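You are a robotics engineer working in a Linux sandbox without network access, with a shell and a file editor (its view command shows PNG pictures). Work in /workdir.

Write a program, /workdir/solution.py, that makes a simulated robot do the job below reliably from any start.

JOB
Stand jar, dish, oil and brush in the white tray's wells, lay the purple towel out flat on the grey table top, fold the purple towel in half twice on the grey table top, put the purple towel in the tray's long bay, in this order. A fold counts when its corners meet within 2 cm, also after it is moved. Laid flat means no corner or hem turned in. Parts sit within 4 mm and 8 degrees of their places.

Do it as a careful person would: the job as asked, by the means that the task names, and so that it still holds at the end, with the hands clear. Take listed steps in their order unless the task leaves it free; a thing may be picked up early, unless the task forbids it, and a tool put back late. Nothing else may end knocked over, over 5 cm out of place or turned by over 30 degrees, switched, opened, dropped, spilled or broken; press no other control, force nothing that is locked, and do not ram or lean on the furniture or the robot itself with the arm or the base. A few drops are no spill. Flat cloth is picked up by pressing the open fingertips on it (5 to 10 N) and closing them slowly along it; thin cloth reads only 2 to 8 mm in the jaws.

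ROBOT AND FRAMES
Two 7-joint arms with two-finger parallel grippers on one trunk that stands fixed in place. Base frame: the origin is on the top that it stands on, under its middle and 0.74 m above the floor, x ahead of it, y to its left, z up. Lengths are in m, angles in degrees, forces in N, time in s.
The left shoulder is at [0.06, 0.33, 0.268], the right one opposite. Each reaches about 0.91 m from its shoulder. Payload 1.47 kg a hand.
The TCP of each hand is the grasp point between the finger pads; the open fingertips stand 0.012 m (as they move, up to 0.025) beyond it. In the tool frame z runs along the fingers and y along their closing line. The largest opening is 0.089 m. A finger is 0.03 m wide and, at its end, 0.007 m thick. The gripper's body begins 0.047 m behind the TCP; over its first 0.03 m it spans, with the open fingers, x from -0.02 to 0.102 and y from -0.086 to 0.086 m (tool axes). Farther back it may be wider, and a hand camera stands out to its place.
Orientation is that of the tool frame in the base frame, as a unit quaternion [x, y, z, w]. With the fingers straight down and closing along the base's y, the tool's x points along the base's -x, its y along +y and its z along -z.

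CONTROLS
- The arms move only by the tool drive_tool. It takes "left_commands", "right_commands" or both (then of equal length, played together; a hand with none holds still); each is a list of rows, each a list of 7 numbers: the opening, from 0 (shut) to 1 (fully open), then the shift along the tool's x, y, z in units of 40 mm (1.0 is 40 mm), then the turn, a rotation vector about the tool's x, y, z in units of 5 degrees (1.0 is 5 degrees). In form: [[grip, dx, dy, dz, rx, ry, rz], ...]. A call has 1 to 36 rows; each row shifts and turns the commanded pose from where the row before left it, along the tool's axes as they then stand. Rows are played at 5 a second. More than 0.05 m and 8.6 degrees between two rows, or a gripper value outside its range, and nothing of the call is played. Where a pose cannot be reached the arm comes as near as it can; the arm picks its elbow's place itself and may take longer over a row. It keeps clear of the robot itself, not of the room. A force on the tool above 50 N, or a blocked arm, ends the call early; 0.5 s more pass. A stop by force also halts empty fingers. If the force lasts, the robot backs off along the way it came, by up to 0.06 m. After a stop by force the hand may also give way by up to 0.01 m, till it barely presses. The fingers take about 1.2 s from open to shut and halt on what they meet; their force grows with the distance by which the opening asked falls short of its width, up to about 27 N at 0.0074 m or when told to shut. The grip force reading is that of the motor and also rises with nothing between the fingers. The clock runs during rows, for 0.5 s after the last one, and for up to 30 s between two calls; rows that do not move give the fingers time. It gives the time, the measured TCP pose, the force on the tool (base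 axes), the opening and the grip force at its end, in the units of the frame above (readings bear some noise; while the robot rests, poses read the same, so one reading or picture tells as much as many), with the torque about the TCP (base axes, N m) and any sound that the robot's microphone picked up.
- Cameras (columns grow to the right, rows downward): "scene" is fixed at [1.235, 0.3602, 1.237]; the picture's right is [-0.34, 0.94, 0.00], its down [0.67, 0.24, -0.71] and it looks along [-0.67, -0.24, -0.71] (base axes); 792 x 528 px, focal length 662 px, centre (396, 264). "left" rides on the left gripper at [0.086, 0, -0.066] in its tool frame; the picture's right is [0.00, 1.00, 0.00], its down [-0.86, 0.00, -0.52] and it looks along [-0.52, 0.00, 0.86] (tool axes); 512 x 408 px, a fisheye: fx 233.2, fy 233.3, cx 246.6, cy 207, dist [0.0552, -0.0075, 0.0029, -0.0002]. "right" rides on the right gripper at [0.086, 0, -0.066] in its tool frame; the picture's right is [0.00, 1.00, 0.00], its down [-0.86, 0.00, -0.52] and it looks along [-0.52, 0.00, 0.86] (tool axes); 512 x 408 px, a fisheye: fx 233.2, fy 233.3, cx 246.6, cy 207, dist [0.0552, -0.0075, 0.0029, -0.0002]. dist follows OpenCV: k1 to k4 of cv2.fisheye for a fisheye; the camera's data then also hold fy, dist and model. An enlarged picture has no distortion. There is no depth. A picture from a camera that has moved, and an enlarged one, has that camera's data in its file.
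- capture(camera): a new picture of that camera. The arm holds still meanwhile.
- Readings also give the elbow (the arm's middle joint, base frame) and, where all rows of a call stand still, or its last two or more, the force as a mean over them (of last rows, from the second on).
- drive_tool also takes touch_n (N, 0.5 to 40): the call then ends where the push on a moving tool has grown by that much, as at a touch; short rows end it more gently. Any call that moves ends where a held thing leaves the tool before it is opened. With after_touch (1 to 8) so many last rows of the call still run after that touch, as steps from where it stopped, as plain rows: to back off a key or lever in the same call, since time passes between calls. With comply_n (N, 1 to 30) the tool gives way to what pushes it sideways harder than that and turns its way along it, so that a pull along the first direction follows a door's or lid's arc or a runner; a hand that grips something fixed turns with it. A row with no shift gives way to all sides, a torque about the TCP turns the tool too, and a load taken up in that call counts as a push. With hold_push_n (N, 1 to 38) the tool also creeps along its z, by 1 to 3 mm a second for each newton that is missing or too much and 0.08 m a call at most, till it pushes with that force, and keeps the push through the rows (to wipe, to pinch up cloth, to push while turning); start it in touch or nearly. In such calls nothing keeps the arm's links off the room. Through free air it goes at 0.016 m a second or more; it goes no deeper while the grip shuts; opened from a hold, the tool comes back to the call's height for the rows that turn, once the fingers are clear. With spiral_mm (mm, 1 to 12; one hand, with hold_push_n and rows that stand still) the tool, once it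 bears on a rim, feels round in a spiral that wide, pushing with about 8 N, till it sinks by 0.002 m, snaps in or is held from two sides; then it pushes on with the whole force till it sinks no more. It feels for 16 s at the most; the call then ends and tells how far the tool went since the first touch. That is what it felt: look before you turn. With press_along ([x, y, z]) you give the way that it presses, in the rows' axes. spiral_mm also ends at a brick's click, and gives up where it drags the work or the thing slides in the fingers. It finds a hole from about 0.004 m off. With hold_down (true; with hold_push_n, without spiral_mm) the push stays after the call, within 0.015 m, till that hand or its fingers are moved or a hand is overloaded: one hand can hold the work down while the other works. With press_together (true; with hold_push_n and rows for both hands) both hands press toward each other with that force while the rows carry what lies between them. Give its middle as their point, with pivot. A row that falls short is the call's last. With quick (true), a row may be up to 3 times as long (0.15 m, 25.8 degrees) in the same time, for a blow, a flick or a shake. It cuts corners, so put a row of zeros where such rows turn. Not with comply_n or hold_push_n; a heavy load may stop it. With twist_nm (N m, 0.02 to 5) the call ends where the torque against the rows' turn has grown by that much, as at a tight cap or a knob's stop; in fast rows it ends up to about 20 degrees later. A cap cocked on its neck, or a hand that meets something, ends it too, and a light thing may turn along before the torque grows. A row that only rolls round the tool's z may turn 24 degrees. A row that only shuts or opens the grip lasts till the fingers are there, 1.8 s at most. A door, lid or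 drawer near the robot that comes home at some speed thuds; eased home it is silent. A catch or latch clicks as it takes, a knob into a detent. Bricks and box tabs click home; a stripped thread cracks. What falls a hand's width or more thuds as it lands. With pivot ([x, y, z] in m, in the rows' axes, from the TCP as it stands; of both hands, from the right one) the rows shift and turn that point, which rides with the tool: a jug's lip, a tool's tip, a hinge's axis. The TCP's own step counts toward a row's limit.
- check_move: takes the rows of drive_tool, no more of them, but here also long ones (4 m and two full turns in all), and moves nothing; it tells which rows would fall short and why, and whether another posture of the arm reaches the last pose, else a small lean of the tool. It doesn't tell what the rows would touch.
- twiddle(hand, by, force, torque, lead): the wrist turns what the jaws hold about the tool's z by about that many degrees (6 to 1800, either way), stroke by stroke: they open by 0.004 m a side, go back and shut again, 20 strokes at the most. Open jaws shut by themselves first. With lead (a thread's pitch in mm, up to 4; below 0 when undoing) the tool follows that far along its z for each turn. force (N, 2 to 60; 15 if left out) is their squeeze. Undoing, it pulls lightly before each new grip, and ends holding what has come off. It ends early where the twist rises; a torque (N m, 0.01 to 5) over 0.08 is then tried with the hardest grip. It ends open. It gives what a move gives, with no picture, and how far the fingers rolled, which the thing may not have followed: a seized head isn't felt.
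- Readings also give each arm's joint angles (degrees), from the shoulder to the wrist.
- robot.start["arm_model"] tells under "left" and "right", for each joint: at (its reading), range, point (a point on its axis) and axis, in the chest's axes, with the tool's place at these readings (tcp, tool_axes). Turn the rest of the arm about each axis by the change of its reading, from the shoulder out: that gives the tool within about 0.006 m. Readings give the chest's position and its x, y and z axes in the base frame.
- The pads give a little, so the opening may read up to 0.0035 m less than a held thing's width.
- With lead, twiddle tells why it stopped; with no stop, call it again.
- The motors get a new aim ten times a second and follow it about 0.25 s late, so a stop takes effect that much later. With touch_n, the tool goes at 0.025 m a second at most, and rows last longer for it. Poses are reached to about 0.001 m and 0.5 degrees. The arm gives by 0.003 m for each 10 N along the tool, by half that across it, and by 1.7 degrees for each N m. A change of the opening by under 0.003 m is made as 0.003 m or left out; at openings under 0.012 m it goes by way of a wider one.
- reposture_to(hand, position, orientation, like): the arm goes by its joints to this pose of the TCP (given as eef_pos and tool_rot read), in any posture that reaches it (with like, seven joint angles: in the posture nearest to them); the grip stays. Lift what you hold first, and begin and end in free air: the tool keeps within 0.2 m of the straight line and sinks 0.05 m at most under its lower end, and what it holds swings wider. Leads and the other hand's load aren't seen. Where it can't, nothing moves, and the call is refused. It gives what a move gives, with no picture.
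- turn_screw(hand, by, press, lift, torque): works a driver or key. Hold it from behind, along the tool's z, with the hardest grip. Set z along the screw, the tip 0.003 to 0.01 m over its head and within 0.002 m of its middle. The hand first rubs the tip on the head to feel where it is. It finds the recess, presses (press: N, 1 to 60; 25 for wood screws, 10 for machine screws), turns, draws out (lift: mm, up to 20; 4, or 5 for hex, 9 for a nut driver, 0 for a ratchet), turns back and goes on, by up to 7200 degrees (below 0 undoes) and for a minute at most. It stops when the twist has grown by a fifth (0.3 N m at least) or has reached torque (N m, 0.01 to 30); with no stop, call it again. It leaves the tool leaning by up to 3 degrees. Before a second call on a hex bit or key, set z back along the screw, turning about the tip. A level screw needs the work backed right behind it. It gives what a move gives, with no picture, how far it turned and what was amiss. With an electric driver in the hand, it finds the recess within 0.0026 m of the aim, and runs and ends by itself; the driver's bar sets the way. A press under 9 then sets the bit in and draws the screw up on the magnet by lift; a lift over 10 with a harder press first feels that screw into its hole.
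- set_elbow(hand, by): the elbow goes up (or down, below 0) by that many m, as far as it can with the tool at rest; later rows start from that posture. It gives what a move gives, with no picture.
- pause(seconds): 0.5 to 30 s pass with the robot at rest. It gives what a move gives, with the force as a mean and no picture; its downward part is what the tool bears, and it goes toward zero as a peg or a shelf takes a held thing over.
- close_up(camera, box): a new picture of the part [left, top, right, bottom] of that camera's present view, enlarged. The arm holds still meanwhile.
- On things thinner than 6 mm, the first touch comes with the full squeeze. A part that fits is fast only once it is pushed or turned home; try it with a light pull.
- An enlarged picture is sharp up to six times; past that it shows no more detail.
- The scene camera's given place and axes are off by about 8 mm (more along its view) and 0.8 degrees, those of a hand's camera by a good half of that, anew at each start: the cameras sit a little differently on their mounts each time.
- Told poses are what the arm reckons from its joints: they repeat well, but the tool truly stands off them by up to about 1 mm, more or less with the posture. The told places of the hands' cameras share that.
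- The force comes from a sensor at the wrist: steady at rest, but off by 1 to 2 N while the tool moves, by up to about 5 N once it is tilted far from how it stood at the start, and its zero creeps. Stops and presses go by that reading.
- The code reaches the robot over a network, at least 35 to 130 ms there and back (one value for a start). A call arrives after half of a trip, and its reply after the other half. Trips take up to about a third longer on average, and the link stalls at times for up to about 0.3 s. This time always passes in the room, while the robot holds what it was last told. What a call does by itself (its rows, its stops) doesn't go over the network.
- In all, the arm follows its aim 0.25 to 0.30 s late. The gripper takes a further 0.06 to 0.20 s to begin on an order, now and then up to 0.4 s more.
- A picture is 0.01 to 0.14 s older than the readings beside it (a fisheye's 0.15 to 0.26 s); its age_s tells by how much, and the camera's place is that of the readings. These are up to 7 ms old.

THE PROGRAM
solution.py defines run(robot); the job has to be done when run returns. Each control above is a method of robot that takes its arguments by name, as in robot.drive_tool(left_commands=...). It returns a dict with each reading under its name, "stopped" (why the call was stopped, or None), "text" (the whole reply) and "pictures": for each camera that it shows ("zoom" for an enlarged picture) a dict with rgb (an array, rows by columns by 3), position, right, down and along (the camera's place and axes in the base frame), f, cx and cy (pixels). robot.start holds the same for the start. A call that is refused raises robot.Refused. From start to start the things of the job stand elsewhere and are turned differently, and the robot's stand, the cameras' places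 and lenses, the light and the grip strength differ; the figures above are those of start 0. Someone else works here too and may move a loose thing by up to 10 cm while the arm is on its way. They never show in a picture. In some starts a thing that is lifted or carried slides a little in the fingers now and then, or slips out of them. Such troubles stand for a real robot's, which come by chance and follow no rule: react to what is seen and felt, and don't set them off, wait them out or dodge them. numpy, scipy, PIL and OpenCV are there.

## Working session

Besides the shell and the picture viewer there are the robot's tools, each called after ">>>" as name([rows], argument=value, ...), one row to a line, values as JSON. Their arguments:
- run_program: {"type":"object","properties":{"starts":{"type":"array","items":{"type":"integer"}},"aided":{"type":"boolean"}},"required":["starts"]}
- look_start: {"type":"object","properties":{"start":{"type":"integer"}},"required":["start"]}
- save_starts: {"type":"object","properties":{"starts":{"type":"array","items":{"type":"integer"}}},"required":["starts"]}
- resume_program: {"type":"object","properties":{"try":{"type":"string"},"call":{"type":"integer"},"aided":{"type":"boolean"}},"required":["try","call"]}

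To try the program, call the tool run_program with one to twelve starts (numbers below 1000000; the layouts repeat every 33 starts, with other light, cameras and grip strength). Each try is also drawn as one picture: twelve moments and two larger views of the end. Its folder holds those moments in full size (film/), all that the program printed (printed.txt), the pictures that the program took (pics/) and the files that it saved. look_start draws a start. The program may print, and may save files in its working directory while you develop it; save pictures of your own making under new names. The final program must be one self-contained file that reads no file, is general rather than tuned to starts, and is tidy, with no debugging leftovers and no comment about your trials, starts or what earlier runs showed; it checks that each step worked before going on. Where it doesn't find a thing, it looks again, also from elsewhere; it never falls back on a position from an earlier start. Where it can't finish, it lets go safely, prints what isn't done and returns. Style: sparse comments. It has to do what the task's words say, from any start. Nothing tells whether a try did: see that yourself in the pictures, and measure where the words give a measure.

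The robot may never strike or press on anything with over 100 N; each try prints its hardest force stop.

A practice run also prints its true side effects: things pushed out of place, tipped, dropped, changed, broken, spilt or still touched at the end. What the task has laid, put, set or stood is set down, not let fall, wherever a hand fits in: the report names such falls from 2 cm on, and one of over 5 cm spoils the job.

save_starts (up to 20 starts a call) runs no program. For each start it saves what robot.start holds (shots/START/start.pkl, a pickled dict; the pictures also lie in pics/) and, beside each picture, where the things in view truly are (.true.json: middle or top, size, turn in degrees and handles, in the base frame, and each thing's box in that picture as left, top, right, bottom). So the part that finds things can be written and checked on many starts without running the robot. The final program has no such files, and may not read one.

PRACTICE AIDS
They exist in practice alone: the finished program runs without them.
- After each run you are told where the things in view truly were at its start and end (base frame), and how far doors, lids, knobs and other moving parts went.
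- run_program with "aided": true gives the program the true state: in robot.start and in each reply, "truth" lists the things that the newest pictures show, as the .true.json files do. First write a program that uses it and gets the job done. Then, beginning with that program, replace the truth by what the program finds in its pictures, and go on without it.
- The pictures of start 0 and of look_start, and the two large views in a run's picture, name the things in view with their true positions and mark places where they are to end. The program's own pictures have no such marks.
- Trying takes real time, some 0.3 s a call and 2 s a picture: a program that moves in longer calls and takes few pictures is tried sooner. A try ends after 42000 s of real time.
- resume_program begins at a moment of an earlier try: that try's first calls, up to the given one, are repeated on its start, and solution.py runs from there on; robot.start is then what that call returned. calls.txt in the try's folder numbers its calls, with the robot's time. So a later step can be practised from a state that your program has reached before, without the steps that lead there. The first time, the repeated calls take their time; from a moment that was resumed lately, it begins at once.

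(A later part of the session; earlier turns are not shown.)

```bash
        opening = min(2 * thing.radius + 0.022, FULL_OPEN)
        R, across = tool(self.tray[2]), tool(self.tray[2] + 90)
        if not self.approach(Grip(hand, thing, thing.foot + UP * height, across, opening)):
            return
        first, grip = (Grip(hand, thing, thing.foot + UP * height, S, opening) for S in (across, R))
        if not self.shut_on(first):
            return self.give_up_grip(first)
        self.let_go(hand, opening, 0)
        well = at(on_tray(self.tray, WELLS[thing.name][:2]), PLATE_TOP)
        brim = well + UP * height
        if not (self.shut_on(grip) and self.carry(grip, brim - UP * 0.012, R)):
            return self.give_up_grip(grip)
        self.call("set_elbow", hand=hand, by=0.1)
        self.go(hand, brim + UP * 0.02, R, speed=0.1)
        pose, _, met = fit_tray([self.shot(hand)], self.tray, [])
        if met < 0.1 or np.linalg.norm(pose[:2] - self.tray[:2]) > 0.005:
            return self.put_back(grip)
        if not self.go(hand, brim + UP * 0.004, R, touch_n=3):
            self.go(hand, brim - UP * (WELL_DEPTH + 0.005), R, speed=0.012, touch_n=3)
        if self.pos(hand)[2] > brim[2] - WELL_DEPTH + 0.004 and self.width(hand) > 0.01:
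            self.fingers({hand: 0}, rest=2, hold_push_n=8, spiral_mm=4)
        self.let_go(hand, 2 * thing.radius + 0.012)
        thing.foot, thing.axis, thing.views = well - UP * WELL_DEPTH, UP, []
        if self.sits(thing):
            self.empty_wells.remove(thing.name)

    def put_back(self, grip):
        """The tray is not where it was: sets the held thing down where it came from and looks for the tray."""
        here = Grip(grip.hand, grip.thing, grip.p, self.rot(grip.hand), grip.opening)
        if self.carry(here, grip.p, grip.R):
            self.go(grip.hand, grip.p - UP * 0.006, grip.R, touch_n=2)
        self.give_up_grip(grip)
        self.move_tray(TRAY_ASIDE)

    def sits(self, thing):
        """Whether a look from where the left hand is shows the thing upright and down in its well."""
        view = classify(self.shot("left", thing.middle, 90), self.tray)
        foot, _, fit = thing.refine([view], thing.foot, UP, (thing.foot[2],) * 2, 0.003, upright=True)
        return fit > SEEN - 0.2 and np.linalg.norm(foot - thing.foot) < 0.004

    def ready(self, thing):
        """Whether the left hand can take the thing from straight above."""
        if thing.axis[2] < 0.99 or not all(in_reach("left", at(thing.foot, z), tool(-45)) for z in (0.04, 0.19)):
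            return False
        around = np.array([thing.foot + at(way(a) * (thing.radius + 0.025), 0.02) for a in range(0, 360, 20)])
        return min(self.room.gaps(around, thing)) > 0.008 and thing.foot[1] > -0.22

    def fill_wells(self):
        for _ in range(30):
            if not self.empty_wells:
                return
            thing = self.loose()[0]
            if not thing.views and not thing.staged:
                self.find(thing)
            thing.staged = False
            self.room.survey(self.tray)
            if self.ready(thing):
                self.seat(thing)
                continue
            plans = []
            for other in self.loose():
                if other.views and not self.ready(other) and (not plans or plans[0].score < 18):
                    plans += filter(None, [plan_grip(self.room, nearer_hand(other.foot), other)])
            if not plans:
                raise Failed(f"there is no room for the fingers around the {thing.name}")
            self.fetch(max(plans, key=lambda g: g.score + 6 * (g.thing is thing)))
        raise Failed("the wells could not be filled")
E
sed -i 's/def __init__(self, hand, thing, p, R, opening, over_foot, score):/def __init__(self, hand, thing, p, R, opening, over_foot=0.0, score=0.0):/' dev/grips.py
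cat > dev/towel.py <<'E'


# ---------------------------------------------------------------- the towel

SHORT, LONG = 0.275, 0.415
LAYOUT = vec(0.44, 0.0)
CORNER_IN = 0.024


class Corner:
    def __init__(self, p, edges, flaw):
        self.p, self.edges, self.flaw = p, edges, flaw

    def edge_to(self, goal):
        """Of the corner's two edges the one that leads towards a place, and its normal into the cloth."""
        along, other = sorted(self.edges, key=lambda e: -e @ (goal[:2] - self.p))
        return along, perp(along) * np.sign(perp(along) @ other)


class Shape:
    """The towel's outline as pictures show it."""

    grid = Grid((0.0, -0.72), (0.72, 0.6), 0.0015)

    def __init__(self, views, z):
        self.views, self.z = views, z
        points = self.grid.points(z)
        seen = [v.sees(points, 2) & ~v.behind_hand(points) for v in views]
        purple = np.min([np.where(s, v.sample(points, v.purple), 9) for v, s in zip(views, seen)], axis=0)
        mask = ndimage.binary_opening((purple > 0.5) & (purple < 9), iterations=2)
        contours = cv2.findContours(mask.astype(np.uint8), cv2.RETR_EXTERNAL, cv2.CHAIN_APPROX_NONE)[0]
        contour = max(contours, key=cv2.contourArea, default=np.zeros((1, 1, 2), np.int32))
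        self.mask = cv2.fillPoly(np.zeros(mask.shape, np.uint8), [contour], 1) > 0
        self.area = self.mask.sum() * self.grid.cell ** 2
        self.whole = self.area > 0.008 and (purple < 9)[ndimage.binary_dilation(self.mask, iterations=3)].all()
        line = ndimage.gaussian_filter1d(self.grid.metres(contour[:, 0]), 1.0, axis=0, mode="wrap")
        length = np.r_[0, np.cumsum(np.linalg.norm(np.diff(line, axis=0), axis=1))]
        self.line = np.column_stack([np.interp(np.arange(0, length[-1] + 1e-6, 0.002), length, c) for c in line.T])
        self.middle = self.grid.metres(np.argwhere(self.mask).mean(0)[::-1])

    def covers(self, xy):
        j, i = np.moveaxis(np.round(self.grid.cells(xy)).astype(int), -1, 0)
        return self.mask[i.clip(0, self.mask.shape[0] - 1), j.clip(0, self.mask.shape[1] - 1)]

    def corners(self):
        """Places where two straight edges meet about squarely, the cleanest first."""
        line, n = self.line, len(self.line)
        found = []
        for i in range(n):
            sides = [line[(i + s * np.arange(4, 23)) % n] for s in (1, -1)]
            a, b = (unit(s[-1] - s[0]) for s in sides)
            if abs(a @ b) > 0.75 or not self.covers(line[i] + 0.012 * unit(a + b)):
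                continue
            tip = sides[0][0] + a * ((sides[1][0] - sides[0][0]) @ perp(b)) / (a @ perp(b))
            bend = sum(np.abs((s - s[0]) @ perp(e)).max() for s, e in zip(sides, (a, b)))
            flaw = abs(a @ b) / 0.4 + np.linalg.norm(tip - line[i]) / 0.006 + bend / 0.005
            found.append(Corner((tip + line[i]) / 2, (a, b), flaw))
        best = []
        for corner in sorted(found, key=lambda c: c.flaw):
            if all(np.linalg.norm(corner.p - c.p) > 0.035 for c in best):
                best.append(corner)
        return best

    def frame(self):
        """The middle, short way, long way (towards +y) and size of the rectangle around the outline."""
        middle, size, angle = cv2.minAreaRect(self.line.astype(np.float32))
        long_way = perp(way(angle)) if size[0] < size[1] else way(angle)
        long_way = long_way * np.copysign(1, long_way[1])
        return vec(*middle), -perp(long_way), long_way, np.sort(size)

    def quad(self):
        """The outline's four outermost points: near and far at the right end, far and near at the left."""
        _, short_way, long_way, _ = self.frame()
        return np.array([self.line[np.argmax(self.line @ (a * short_way + b * long_way))]
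                         for a, b in ((-1, -1), (1, -1), (1, 1), (-1, 1))])

    def sides(self):
        quad = self.quad()
        return np.linalg.norm(np.roll(quad, -1, 0) - quad, axis=1)

    def dent(self):
        """How far the outline strays from the straight lines between its outermost points."""
        quad = self.quad().astype(np.float32)
        return max(abs(cv2.pointPolygonTest(quad, (float(x), float(y)), True)) for x, y in self.line)

    def is_flat(self):
        return self.whole and np.abs(self.sides() - (SHORT, LONG) * 2).max() < 0.013 and self.dent() < 0.013

    def long_edge(self):
        """The best pair of corners that seem to share a long edge, the left one first."""
        pairs = []
        corners = [c for c in self.corners() if c.flaw < 3]
        for a in corners:
            for b in corners:
                span = np.linalg.norm(b.p - a.p)
                if a.p[1] - b.p[1] > 0.15 and 0.34 < span < LONG + 0.015:
                    (ea, na), (eb, nb) = a.edge_to(b.p), b.edge_to(a.p)
                    aim = min(ea @ (b.p - a.p), eb @ (a.p - b.p)) / span
                    if aim > 0.88 and na @ nb > 0.6:
                        pairs.append((a.flaw + b.flaw + 40 * (LONG - span) + 15 * (1 - aim), a, b))
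        return [pair[1:] for pair in sorted(pairs, key=lambda p: p[0])]


class Pinch:
    """Takes an edge of the towel: one finger pins the cloth, the other sweeps the edge up against it."""

    # plies: how far in it pins, opening, width of the fold, height of the cloth, greatest lean
    SIZES = {1: (0.030, 0.048, 0.008, 0.004, 20), 2: (0.036, 0.054, 0.012, 0.008, 30), 4: (0.036, 0.06, 0.014, 0.015, 20)}

    def __init__(self, edge, inward, heading, plies=1):
        self.inward, self.heading, self.plies = inward, heading, plies
        self.depth, self.opening, self.fold, self.pile, self.lean = self.SIZES[plies]
        self.edge, self.spot = edge, edge + inward * self.depth
        self.held = self.spot - inward * self.fold / 2

    @classmethod
    def at_corner(cls, hand, corner, goal):
        along, inward = corner.edge_to(goal)
        heading = bearing(along)
        if abs(wrap(heading - radial(hand, corner.p))) > 135:
            heading += 180
        return cls(corner.p + along * CORNER_IN, inward, heading)

    def pose(self, opening, height=0.001):
        """Leans so that the outer fingertip runs on the table while the inner one rests on the cloth."""
        opening = max(opening, self.fold)
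        lean = min(np.degrees(np.arcsin(min(1, self.pile / (opening + 0.007)))), self.lean)
        R = tool(self.heading, lean, bearing(self.inward))
        pin = at(self.spot, (opening + 0.007) * np.sin(np.radians(lean)) + height)
        return pin - R[:, 1] * np.sign(R[:2, 1] @ self.inward) * opening / 2 - R[:, 2] * tip_reach(opening), R

    def possible(self, hand):
        outer = self.spot - self.inward * (self.opening + 0.004)
        return (np.all(outer < TABLE[1]) and np.all(outer > TABLE[0])
                and all(in_reach(hand, *self.pose(w, z)) for w, z in ((0, 0), (self.opening, 0), (self.opening, 0.1))))


def tips_at(xy, z, R):
    """The pose that has the shut fingertips at a place."""
    return at(xy, z) - R[:, 2] * 0.025, R
E
cat > dev/job3.py <<'E'


class TowelWork(WellWork):
    def __init__(self, robot):
        super().__init__(robot)
        self.towel = None

    def outline(self, hand, xy, z, heights=0.3, shifts=(0,)):
        views = [classify(self.look(hand, xy + vec(0, s), heights, 0), self.tray) for s in shifts]
        return Shape(views, z)

    def see_towel(self, z=0.004):
        """The whole outline, looked for where the towel was last and then around."""
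        places = [LAYOUT, vec(0.45, -0.36), vec(0.4, 0.3)]
        places = places if self.towel is None else [self.towel] + places
        for _ in range(6):
            xy = places.pop(0)
            shape = self.outline(nearer_hand(xy - (0, 0.06)), xy, z)
            if shape.whole and np.linalg.norm(shape.middle - xy) < 0.09:
                self.towel = shape.middle
                return shape
            if shape.area > 0.003 and np.linalg.norm(shape.middle - xy) > 0.02:
                places.insert(0, shape.middle)
            elif shape.area > 0.003:
                self.towel = shape.middle
                return self.outline(nearer_hand(xy), xy, z, 0.36, (-0.1, 0.1))
            if not places:
                break
        raise Failed("the towel is nowhere to be seen")

    def unmoved(self, hand, shape):
        """Whether the cloth before the hand's camera lies as the outline has it."""
        view = classify(self.shot(hand), self.tray)
        points = Grid(view.origin - 0.12, view.origin + 0.12, 0.004).points(shape.z)
        was = shape.covers(points)
        sure = ndimage.binary_erosion(was, iterations=3) | ~ndimage.binary_dilation(was, iterations=3)
        sure &= view.sees(points, 2) & ~view.behind_hand(points) & (view.sample(points, view.chance["black"]) < 0.5)
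        return np.sum(sure & ((view.sample(points, view.purple) > 0.5) != was)) < 0.05 * sure.sum()

    def pinch(self, pinches, shape, push=8, check=True):
        """Pinches with one hand or both; tells whether all of them hold cloth."""
        for hand, pinch in pinches.items():
            self.travel(hand, *pinch.pose(pinch.opening, 0.1), pinch.opening, clear=0.16)
        self.follow({h: [p.pose(p.opening, 0.012 if check else 0.05)] for h, p in pinches.items()}, 0.15)
        level = {}
        for hand, pinch in pinches.items():
            p, R = pinch.pose(pinch.opening)
            self.go(hand, p, R, touch_n=4)
            level[hand] = 0.001 + max(self.pos(hand)[2] - p[2], 0)
        if check and not all(self.unmoved(hand, shape) for hand in pinches):
            return False
        shares = list(np.linspace(0.9, 0, 10)) + [0, 0]
        self.follow({h: [(*p.pose(p.opening * f, level[h]), p.opening * f) for f in shares] for h, p in pinches.items()},
                    hold_push_n=push)
        return self.holds(pinches)

    def holds(self, hands):
        return all(self.width(hand) > 0.001 for hand in hands)

    def move_cloth(self, paths, speed):
        """Follows the paths; tells whether the hands got to their ends with the cloth."""
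        return not self.follow(paths, speed) and self.holds(paths)

    def release(self, hands, opening):
        """Opens the fingers, draws them back along themselves and rises."""
        self.fingers({h: max(opening, self.opening[h]) for h in hands}, steps=2, rest=2)
        paths = {}
        for h in hands:
            back, R = self.pos(h) - self.rot(h)[:, 2] * 0.04, self.rot(h)
            paths[h] = [(back, R), (at(back, max(back[2], 0.15)), tool(split(R)[0]))]
        self.follow(paths, 0.12)

    def hands_off(self):
        """Lets go of the cloth, after lowering what hangs from a hand."""
        for hand in HANDS:
            if self.opening[hand] == 0 and self.holds([hand]) and self.pos(hand)[2] > 0.09:
                low = at((self.pos(hand)[:2] + LAYOUT) / 2, 0.07)
                self.go(hand, low, tool(split(self.rot(hand))[0]), speed=0.15)
        low = [h for h in HANDS if self.opening[h] == 0 or self.pos(h)[2] < 0.09]
        if low:
            self.release(low, 0.04)

    def lay(self, span, hang, side):
        """Lifts the towel by both hands, draws it taut and lays it down while moving to +x or -x (side)."""
        R = {"left": tool(-90), "right": tool(90)}
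        out = {"left": 1, "right": -1}
        now = min(np.linalg.norm(self.pos("left") - self.pos("right")), span)

        def bar(hand, x, z):
            return tips_at(LAYOUT + vec(side * x, out[hand] * now / 2), z, R[hand])

        start = SHORT / 2 - 0.02 - hang
        paths = {h: [(self.pos(h) + UP * 0.06, self.rot(h)), bar(h, start + 0.07, hang + 0.05)] for h in HANDS}
        if not self.move_cloth(paths, 0.15):
            return None
        if span > now + 0.006:
            now = span
            self.follow({h: [bar(h, start + 0.07, hang + 0.05)] for h in HANDS}, touch_n=2.5)
            now = np.linalg.norm(self.pos("left") - self.pos("right")) - 0.004
        steps = [(start - 0.035, hang + 0.05), (start + 0.005, hang + 0.005),
                 (start + hang - 0.02, 0.025), (start + hang + 0.003, 0.009)]
        return now if self.move_cloth({h: [bar(h, *s) for s in steps] for h in HANDS}, 0.15) else None

    def spread(self, pinches):
        """Lays the towel out by the two ends of a long edge."""
        edge = self.pos("left")[:2] - self.pos("right")[:2]
        side = 1 if pinches["right"].inward @ perp(edge) > 0 else -1
        if self.lay(LONG - 2 * CORNER_IN - 0.003, SHORT - 0.03, side):
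            self.release(HANDS, 0.04)
        self.towel = LAYOUT

    def first_hold(self, shape, turn_no):
        """A pinch for the right hand: at a corner that lies on the table, else anywhere on the outline."""
        options = []
        for corner in shape.corners():
            for edge in corner.edges:
                pinch = Pinch.at_corner("right", corner, corner.p + edge)
                if pinch.possible("right"):
                    bump = self.room.read(self.room.floor, pinch.edge - pinch.inward * 0.02)
                    options.append((corner.flaw + 300 * bump + abs(wrap(pinch.heading - radial("right", corner.p))) / 150,
                                    pinch))
        options.sort(key=lambda o: o[0])
        if options and turn_no % 4 < 3:
            return options[turn_no % 4 % len(options)][1]
        n = len(shape.line)
        for i in np.argsort(np.linalg.norm(shape.line - vec(0.45, -0.3), axis=1))[::10]:
            along = unit(shape.line[(i + 8) % n] - shape.line[i - 8])
            inward = perp(along) * (1 if shape.covers(shape.line[i] + 0.012 * perp(along)) else -1)
            pinch = Pinch(shape.line[i], inward, bearing(along * np.sign(along @ way(radial("right", shape.line[i])))), 2)
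            if pinch.possible("right"):
                return pinch
        raise Failed("the towel is out of reach")

    def unravel(self, shape, turn_no):
        """Hung by one corner, the towel offers the opposite one; laid down by those two, it offers the others."""
        if not self.pinch({"right": self.first_hold(shape, turn_no)}, shape, check=False):
            return
        self.use("right")
        here, x = self.pos("right"), LAYOUT[0] + 0.02
        hang = [(here + UP * 0.05, self.rot("right")), (handy("right", here, 0.25), tool(20)),
                (vec(x, 0.06, 0.53), tool(60, 30, 40)), (vec(x, 0.0, 0.46), tool(60, 20, 40)),
                (vec(x, -0.19, 0.25), tool(70)), (vec(x, -0.42, 0.045), tool(70, 20, 90))]
        self.towel = vec(x, -0.2)
        if not self.move_cloth({"right": hang}, 0.18):
            return
        shape = self.outline("left", vec(x, 0.02), 0.004, 0.22)
        tips = [c for c in shape.corners() if c.p[1] > shape.line[:, 1].max() - 0.04]
        tip = tips[0] if tips else Corner(shape.line[np.argmax(shape.line[:, 1])], (way(-45), way(-135)), 9)
        if not self.pinch({"left": Pinch.at_corner("left", tip, self.pos("right"))}, shape):
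            return
        span = self.lay(np.hypot(SHORT, LONG) - 0.055, 0.21, -1)
        self.towel = LAYOUT
        if not span or span < 0.41:
            return
        self.release(["right"], 0.04)
        shape = self.outline("right", LAYOUT - (0, 0.14), 0.006, 0.26)
        held = self.pos("left")[:2]
        tips = [c for c in shape.corners()
                if c.p[0] > held[0] + 0.1 and abs(np.linalg.norm(c.p - held) - LONG + 0.03) < 0.05]
        if tips:
            pinches = {"right": Pinch.at_corner("right", tips[0], held)}
            if pinches["right"].possible("right") and self.pinch(pinches, shape):
                self.spread(pinches)

    def flatten(self, shape, turn_no):
        for a, b in shape.long_edge() if shape.area > 0.5 * SHORT * LONG else []:
            pinches = {"left": Pinch.at_corner("left", a, b.p), "right": Pinch.at_corner("right", b, a.p)}
            if all(p.possible(h) for h, p in pinches.items()):
                if self.pinch(pinches, shape):
                    self.spread(pinches)
                return
        self.unravel(shape, turn_no)

    def fold_once(self, shape):
        """Both hands bring the far long edge over onto the near one."""
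        near_right, far_right, far_left, near_left = shape.quad()
        along = unit(far_right - far_left)
        inward = -perp(along)
        ends = {"left": (far_left, near_left, along), "right": (far_right, near_right, -along)}
        pinches = {h: Pinch(far + CORNER_IN * e, inward, bearing(e)) for h, (far, _, e) in ends.items()}
        if not self.pinch(pinches, shape):
            return
        # share of the way, height, lean, and how much the hands draw apart
        sweep = [(0.05, 0.035, -10, 0.001), (0.22, 0.075, 0, 0.002), (0.5, 0.10, 3, 0.003),
                 (0.78, 0.07, 5, 0.003), (0.98, 0.035, 5, 0.003), (1, 0.014, 5, 0.002)]
        paths = {}
        for h, (_, near, e) in ends.items():
            a, b = pinches[h].held, near + CORNER_IN * e - inward * 0.025
            paths[h] = [tips_at(a + (b - a) * f - e * apart, z, tool(bearing(e), lean, bearing(-inward)))
                        for f, z, lean, apart in sweep]
        if self.move_cloth(paths, 0.1):
            self.release(HANDS, 0.022)
        self.towel = shape.middle + inward * SHORT / 4

    def fold_again(self, shape):
        """The right hand brings the left end over onto the right one."""
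        near_right, far_right, far_left, near_left = shape.quad()
        inward = unit(near_right + far_right - near_left - far_left)
        heading = bearing(perp(inward))
        pinch = Pinch(near_left + unit(far_left - near_left) * 0.075, inward, heading, 2)
        self.use("right")
        if not self.pinch({"right": pinch}, shape):
            return
        a, b = pinch.held, near_right + unit(far_right - near_right) * 0.075 - inward * 0.022
        sweep = [(0.04, 0.045, -20), (0.22, 0.115, 0), (0.5, 0.16, 20), (0.75, 0.112, 40), (0.93, 0.055, 50),
                 (1, 0.034, 50), (1, 0.022, 50)]
        path = [tips_at(a + (b - a) * f, z, tool(heading, lean, bearing(-inward))) for f, z, lean in sweep]
        self.towel = shape.middle + inward * LONG / 4
        if self.move_cloth({"right": path}, 0.1):
            R = self.rot("right")
            upper = R[:, 1] * np.sign(R[2, 1])
            self.go("right", self.pos("right") + upper * (0.024 - self.width("right")) / 2, R, 0.024, speed=0.03)
            self.release(["right"], 0.024)

    def stow(self, shape):
        """The left hand draws the packet by its last crease over the tray's end into the bay."""
        _, _, far_left, near_left = shape.quad()
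        middle, _, long_way, size = shape.frame()
        crease = middle + long_way * size[1] / 2
        pinch = Pinch(crease, -long_way, bearing(-perp(long_way)), 4)
        self.use("left")
        if not self.pinch({"left": pinch}, shape, push=6):
            return
        ahead = perp(way(self.tray[2]))

        def pose(xy, z, towards, lean=15):
            return tips_at(xy, z, tool(bearing(-perp(towards)), lean, bearing(towards)))

        path = [pose(pinch.held, 0.025, long_way, -20), pose(pinch.held + long_way * 0.01, 0.03, long_way),
                pose(pinch.held + long_way * 0.04, 0.04, long_way)]
        path += [pose(on_tray(self.tray, (0, y)), z, ahead) for y, z in ((-0.215, 0.06), (-0.03, 0.06), (0.02, 0.04), (0.03, 0.02))]
        self.towel = on_tray(self.tray, (0, -0.036))
        if self.move_cloth({"left": path}, 0.08):
            self.go("left", self.pos("left") + at(ahead, 0) * 0.012, opening=0.04, speed=0.03)
            self.fingers({"left": 0.04}, rest=1)
            self.go("left", self.pos("left") + UP * 0.12, speed=0.1)
E
cat > dev/rec.py <<'E'
import pickle, traceback
np.set_printoptions(precision=4, suppress=True, linewidth=250)
LOG=open('log.txt','w')
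def log(*a): print(*a,file=LOG,flush=True)
TN={'jar':'hand cream jar','dish':'dappen dish','oil':'cuticle oil bottle','brush':'dust brush'}
def mm(x): return np.round(np.asarray(x)*1000).astype(int).tolist()
class Rec(Base):
    D=[]; tag=''; T={}; n=0
    def now(self): return '[%d %.0fs]'%(self.n,self.state['time'])
    def call(self,name,**a):
        try: o=super().call(name,**a)
        except self.robot.Refused as e:
            log('!! refused',self.now(),name,e); raise
        finally: Rec.n+=1
        if (o.get('stopped') and 'changed by as much' not in o['stopped']) or 'leant' in o['text'] or 'short' in o['text']: log('!!',self.now(),name,(o.get('stopped') or '')[:110],[l for l in o['text'].split('\n') if 'leant' in l or 'short' in l])
        if name in('capture','close_up'):
            for t in o.get('truth') or []: self.T[t['name']]=t
            pic=dict(list(o['pictures'].values())[0]); pic['jpg']=cv2.imencode('.jpg',pic.pop('rgb'),[1,96,cv2.IMWRITE_JPEG_SAMPLING_FACTOR,0x111111])[1]
            self.D.append(dict(tag=self.tag,n=self.n,cam=a['camera'],pic=pic,truth=o.get('truth'),state={k:v for k,v in self.state.items() if k not in('truth','text','arm_model')},fix=self.fix.get(a['camera']),tray=self.tray))
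        return o
    def tagged(self,tag,f,*a,**k):
        old,self.tag=self.tag,tag
        try: return f(*a,**k)
        finally: self.tag=old
    def err(self,th):
        t=self.T.get(TN[th.name])
        return '%s e%s tilt %.0f/%s'%(th.name,mm(th.middle-t['centre']),np.degrees(np.arccos(th.axis[2])),t['tilt']) if t and th.foot is not None else th.name+' %s'%(th.foot is not None and mm(th.middle))
    def calibrate(self,h):
        super().calibrate(h); log('calibrated',self.now(),h,repr(self.fix[h]))
    def move_tray(self,goal,*a,**k):
        r=self.tagged('tray',super().move_tray,goal,*a,**k); log('tray',self.now(),self.tray,'from',r); return r
    def survey(self,hand,xy):
        self.tagged('items',super().survey,hand,xy)
        log('survey',self.now(),xy[:2],*['| '+self.err(t)+' %.2f'%t.match(t.views,t.foot[None],t.axis[None])[0] for t in self.loose() if t.views])
    def still_there(self,hand,th):
        ok=self.tagged('hover',super().still_there,hand,th)
        log(' hover',ok,self.err(th),bool(th.views) and '%.2f'%th.match(th.views[-1:],th.foot[None],th.axis[None])[0]); return ok
    def shut_on(self,g):
        ok=super().shut_on(g); hd=split(g.R)[0]
        if g.score or not ok: log(' shut',self.now(),g.hand,g.thing.name,ok,'w %.1f'%(self.width(g.hand)*1000),'sc %.0f hd %.0f lean %.0f pitch %.0f'%(g.score,hd,np.degrees(np.arcsin(g.R[:2,2]@way(hd))),np.degrees(np.arctan2(g.axis[0],-g.axis[2]))),'dz %.1f'%((self.pos(g.hand)-g.p)[2]*1000))
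        return ok
    def carry(self,g,p,R):
        ok=super().carry(g,p,R)
        if g.score or not ok: log(' carried',ok,mm(p),'hd %.0f'%split(R)[0],'miss',mm(self.pos(g.hand)-p),'j',np.round(self.state[g.hand+'_joint angles']))
        return ok
    def measure_wells(self): self.tagged('wells',super().measure_wells)
    def put_back(self,g): log('!! put back'); super().put_back(g)
    def sits(self,th):
        ok=self.tagged('sits',super().sits,th); log('SITS',self.now(),ok,self.err(th)); return ok
    def tt(self):
        t=self.T.get('purple towel')
        if not t: return ''
        C=np.array(t['own_corners']); return 'TRUE %s top %d open %.2f spread %.0f'%(mm(C),t['top_z']*1000,t['lies_open'],1000*np.linalg.norm(C[:,None,:2]-C[None,:,:2],axis=-1).max())
    def outline(self,*a,**k):
        s=self.tagged('towel',super().outline,*a,**k); self.D[-1]['z']=s.z
        if s.area>0.003: log('outline',self.now(),'whole',s.whole,'area %.2f'%(s.area/SHORT/LONG),'size',mm(s.frame()[3]),'sides',mm(s.sides()),'dent',mm(s.dent()),'corners',[(*mm(c.p),round(float(c.flaw),1)) for c in s.corners()[:5]],'\n      ',self.tt())
        return s
    def unmoved(self,h,s):
        ok=self.tagged('unmoved',super().unmoved,h,s)
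        if not ok: log('!! moved',self.now(),h,self.tt())
        return ok
    def pinch(self,P,*a,**k):
        ok=super().pinch(P,*a,**k); log(' pinch',self.now(),ok,*['%s %s hd %.0f w %.1f dz %.0f'%(h,mm(p.edge),p.heading,self.width(h)*1000,(self.pos(h)-p.pose(0)[0])[2]*1000) for h,p in P.items()]); return ok
    def move_cloth(self,P,s):
        ok=super().move_cloth(P,s); log(' moved cloth',self.now(),ok,*['%s w %.1f miss %s'%(h,self.width(h)*1000,mm(self.pos(h)-P[h][-1][0])) for h in P]); return ok
    def lay(self,*a):
        r=super().lay(*a); log(' laid',a,r); return r
    def scene(self,box=(130,230,470,490)): self.tagged('scene',self.call,'close_up',camera='scene',box=list(box))
    def save(self): pickle.dump(self.D,open('views.pkl','wb'))
E
cat > dev/e22.py <<'E'
def run(robot):
    A=Rec(robot)
    try:
        A.find_tray(); A.calibrate('left'); A.calibrate('right')
        home=A.move_tray(TRAY_ASIDE)
        A.fill_wells(); log('WELLS DONE',A.now())
        A.room.survey(A.tray)
        for k in range(5):
            s=A.see_towel()
            if s.is_flat(): break
            A.flatten(s,k); A.hands_off()
        log('FLAT',A.now(),s.is_flat())
        if s.is_flat():
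            A.fold_once(s); A.hands_off(); s=A.see_towel(0.008); log('ONCE',A.now())
            A.fold_again(s); A.hands_off(); s=A.see_towel(0.014); log('TWICE',A.now())
            A.move_tray(vec(max(s.middle[0],0.38),0.28,0))
            s=A.see_towel(0.014); A.stow(s); A.hands_off(); s=A.see_towel(0.018); log('STOWED',A.now())
            A.move_tray(home); A.see_towel(0.018); A.park('left')
    except Exception:
        log(traceback.format_exc()); print('EXC',traceback.format_exc()[-200:])
    finally: A.save()
E
echo 'Base=TowelWork' > dev/base.py
cat > dev/b.sh <<'E'
#!/bin/bash
cd /workdir/dev; ./mk.sh dev/motion.py dev/cam.py dev/tray.py dev/colours.py dev/things.py dev/grips.py dev/towel.py dev/job1.py dev/job2.py dev/job3.py "$@"
E
dev/b.sh dev/base.py dev/rec.py dev/e22.py; python3 -m pyflakes solution.py 2>&1 | head
python3 - <<'E'
s=open('/workdir/tmp/base.py').read()
s=s.replace("def load(p): return pickle.load(open(p,'rb'))","""def load(p):
    D=pickle.load(open(p,'rb'))
    for d in D if isinstance(D,list) else []:
        if 'jpg' in d['pic']: d['pic']['rgb']=cv2.imdecode(d['pic']['jpg'],1)
    return D""")
s+="exec(open('/workdir/dev/towel.py').read())\n"
open('/workdir/tmp/base.py','w').write(s)
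E
python3 - <<'E'
exec(open('/workdir/tmp/base.py').read())
x=0.46
for p,R in [(vec(x, 0.06, 0.53), tool(60, 30, 40)), (vec(x, 0.0, 0.46), tool(60, 20, 40)),(vec(x, -0.19, 0.25), tool(70)), (vec(x, -0.42, 0.045), tool(70, 20, 90))]: print(plain_posture('right',p,R))
for h,s in (('left',1),('right',-1)):
    for x,z,y in ((0.278,0.32,0.18),(0.318,0.275,0.18),(0.56,0.034,0.18),(0.602,0.32,0.18),(0.32,0.034,0.22),(0.567,0.285,0.22)): print(h,x,z,plain_posture(h,vec(x,s*y,z),tool(-90*s))[1])
for f in sorted(glob.glob('/workdir/runs/036_start*/views.pkl')):
    D=[d for d in load(f) if d['tag']=='towel']; t0=time.time(); s=Shape([classify(fv(D[0]),TRAY0)],0.004); C=np.array(tr(D[0],'purple towel')['own_corners'])
    print(s.whole,'%.2f'%(s.area/SHORT/LONG),[(round(float(c.flaw),1),int(np.linalg.norm(C[:,:2]-c.p,axis=1).argmin()),int(1000*np.linalg.norm(C[:,:2]-c.p,axis=1).min())) for c in s.corners()],'%.2f'%(time.time()-t0))
E
```

```text
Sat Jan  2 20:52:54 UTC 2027
python3.13: No module named pyflakes
([45.33238043625225, -0.6061293025638346, 0.0, 79.00199092300423, -2.804763562232365, 71.73207554659326, -14.498872245101397], np.float64(24.70972107856797))
([39.43928349515736, -5.097300157735178, 0.0, 90.98302893721329, 0.19938744095610472, 74.1152443520186, -20.581476377311365], np.float64(38.58686753568357))
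([19.290046219188735, -9.550716200614703, 0.0, 123.52819076317391, 0.0, 66.0225254374408, -50.709953780811254], np.float64(39.999999999905526))
([-20.15855175851225, 12.913546228069716, 0.0, 134.51337498564857, 27.945383414317757, 43.24526258437352, -112.46648734432833], np.float64(31.24526258437352))
left 0.278 0.32 17.49046882047332
left 0.318 0.275 25.577378275485568
left 0.56 0.034 25.216736451419322
left 0.602 0.32 25.62829537219864
left 0.32 0.034 10.070127389563993
left 0.567 0.285 39.999999999960686
right 0.278 0.32 17.49046882047332
right 0.318 0.275 25.577378275485568
right 0.56 0.034 25.216736451419322
right 0.602 0.32 25.62829537219864
right 0.32 0.034 10.070127389563993
right 0.567 0.285 39.999999999960686Traceback (most recent call last):
  File "<stdin>", line 7, in <module>
  File "<string>", line 29, in __init__
AttributeError: 'View' object has no attribute 'purple'
```

```bash
cd /workdir && ls dev tmp && wc -l dev/*.py && cat dev/b.sh && grep -n "purple\|def classify\|def tints\|def table_grey" dev/*.py | head -40
```

```text
dev:
b.sh
base.py
cam.py
colours.py
dbg.py
dbg0.py
e1.py
e10.py
e11.py
e12.py
e13.py
e14.py
e15.py
e16.py
e17.py
e18.py
e19.py
e2.py
e20.py
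e21.py
e22.py
e3.py
e4.py
e5.py
e6.py
e7.py
e8.py
e9.py
ecur.py
ex.sh
grips.py
job1.py
job2.py
job3.py
lib0.py
mk.sh
motion.py
rec.py
things.py
towel.py
tray.py

tmp:
a.jpg
base.py
fitcol.py
fits.pkl
label.py
labels.pkl
m0.jpg
m1.jpg
m2.jpg
montage.py
show.py
space.py
t_cls.py
t_items.py
t_over.py
t_plan.py
     1 dev/base.py
    94 dev/cam.py
    44 dev/colours.py
   344 dev/dbg.py
     3 dev/dbg0.py
    17 dev/e1.py
    25 dev/e10.py
    14 dev/e11.py
    26 dev/e12.py
    25 dev/e13.py
     5 dev/e14.py
    19 dev/e15.py
    22 dev/e16.py
     5 dev/e17.py
    14 dev/e18.py
    31 dev/e19.py
    29 dev/e2.py
    23 dev/e20.py
    32 dev/e21.py
    21 dev/e22.py
    20 dev/e3.py
    25 dev/e4.py
     9 dev/e5.py
    14 dev/e6.py
    23 dev/e7.py
    20 dev/e8.py
    24 dev/e9.py
    11 dev/ecur.py
   168 dev/grips.py
   127 dev/job1.py
   198 dev/job2.py
   236 dev/job3.py
    58 dev/lib0.py
   245 dev/motion.py
    69 dev/rec.py
   166 dev/things.py
   140 dev/towel.py
   102 dev/tray.py
  2449 total
#!/bin/bash
cd /workdir/dev; ./mk.sh dev/motion.py dev/cam.py dev/tray.py dev/colours.py dev/things.py dev/grips.py dev/towel.py dev/job1.py dev/job2.py dev/job3.py "$@"
dev/colours.py:20:def tints(rgb):
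dev/colours.py:25:def table_grey(view, tray):
dev/colours.py:34:def classify(view, tray):
dev/colours.py:42:    view.purple = np.minimum(tint[..., 0] / 0.36, tint[..., 1] / 0.48)
dev/dbg.py:15:    t=truth(o,'purple towel')
dev/dbg.py:33:    t=truth(o,'purple towel')
dev/dbg.py:36:def purple0(rgb):
dev/dbg.py:42:    m=(v.sample(G.points(z),purple0(cv2.GaussianBlur(v.rgb,(0,0),0.7)))>0.12).astype(np.uint8)
dev/e10.py:3:    o=robot.capture(camera='left'); t=truth(o,'purple towel')
dev/e11.py:3:    o=robot.capture(camera='left'); t=truth(o,'purple towel')
dev/e12.py:3:    o=robot.capture(camera='left'); t=truth(o,'purple towel')
dev/e13.py:4:    o=robot.capture(camera='left'); t=truth(o,'purple towel')
dev/e14.py:3:    o=robot.capture(camera='left'); t=truth(o,'purple towel')
dev/e2.py:19:    t=truth(robot.start,'purple towel')
dev/e3.py:8:    t=truth(robot.start,'purple towel')
dev/e4.py:9:    t=truth(robot.start,'purple towel')
dev/e6.py:4:    o=robot.capture(camera='left'); t=truth(o,'purple towel')
dev/e8.py:3:    o=robot.capture(camera='left'); t=truth(o,'purple towel')
dev/e9.py:3:    o=robot.capture(camera='left'); t=truth(o,'purple towel')
dev/job3.py:38:        return np.sum(sure & ((view.sample(points, view.purple) > 0.5) != was)) < 0.05 * sure.sum()
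dev/lib0.py:58:    o=b.r.capture(camera='scene'); t=truth(o,'purple towel'); print('TOWEL',t); return t
dev/rec.py:51:        t=self.T.get('purple towel')
dev/things.py:3:def tints(rgb):
dev/things.py:8:def table_grey(view, tray):
dev/things.py:17:def classify(view, tray):
dev/towel.py:29:        purple = np.min([np.where(s, v.sample(points, v.purple), 9) for v, s in zip(views, seen)], axis=0)
dev/towel.py:30:        mask = ndimage.binary_opening((purple > 0.5) & (purple < 9), iterations=2)
dev/towel.py:35:        self.whole = self.area > 0.008 and (purple < 9)[ndimage.binary_dilation(self.mask, iterations=3)].all()
```

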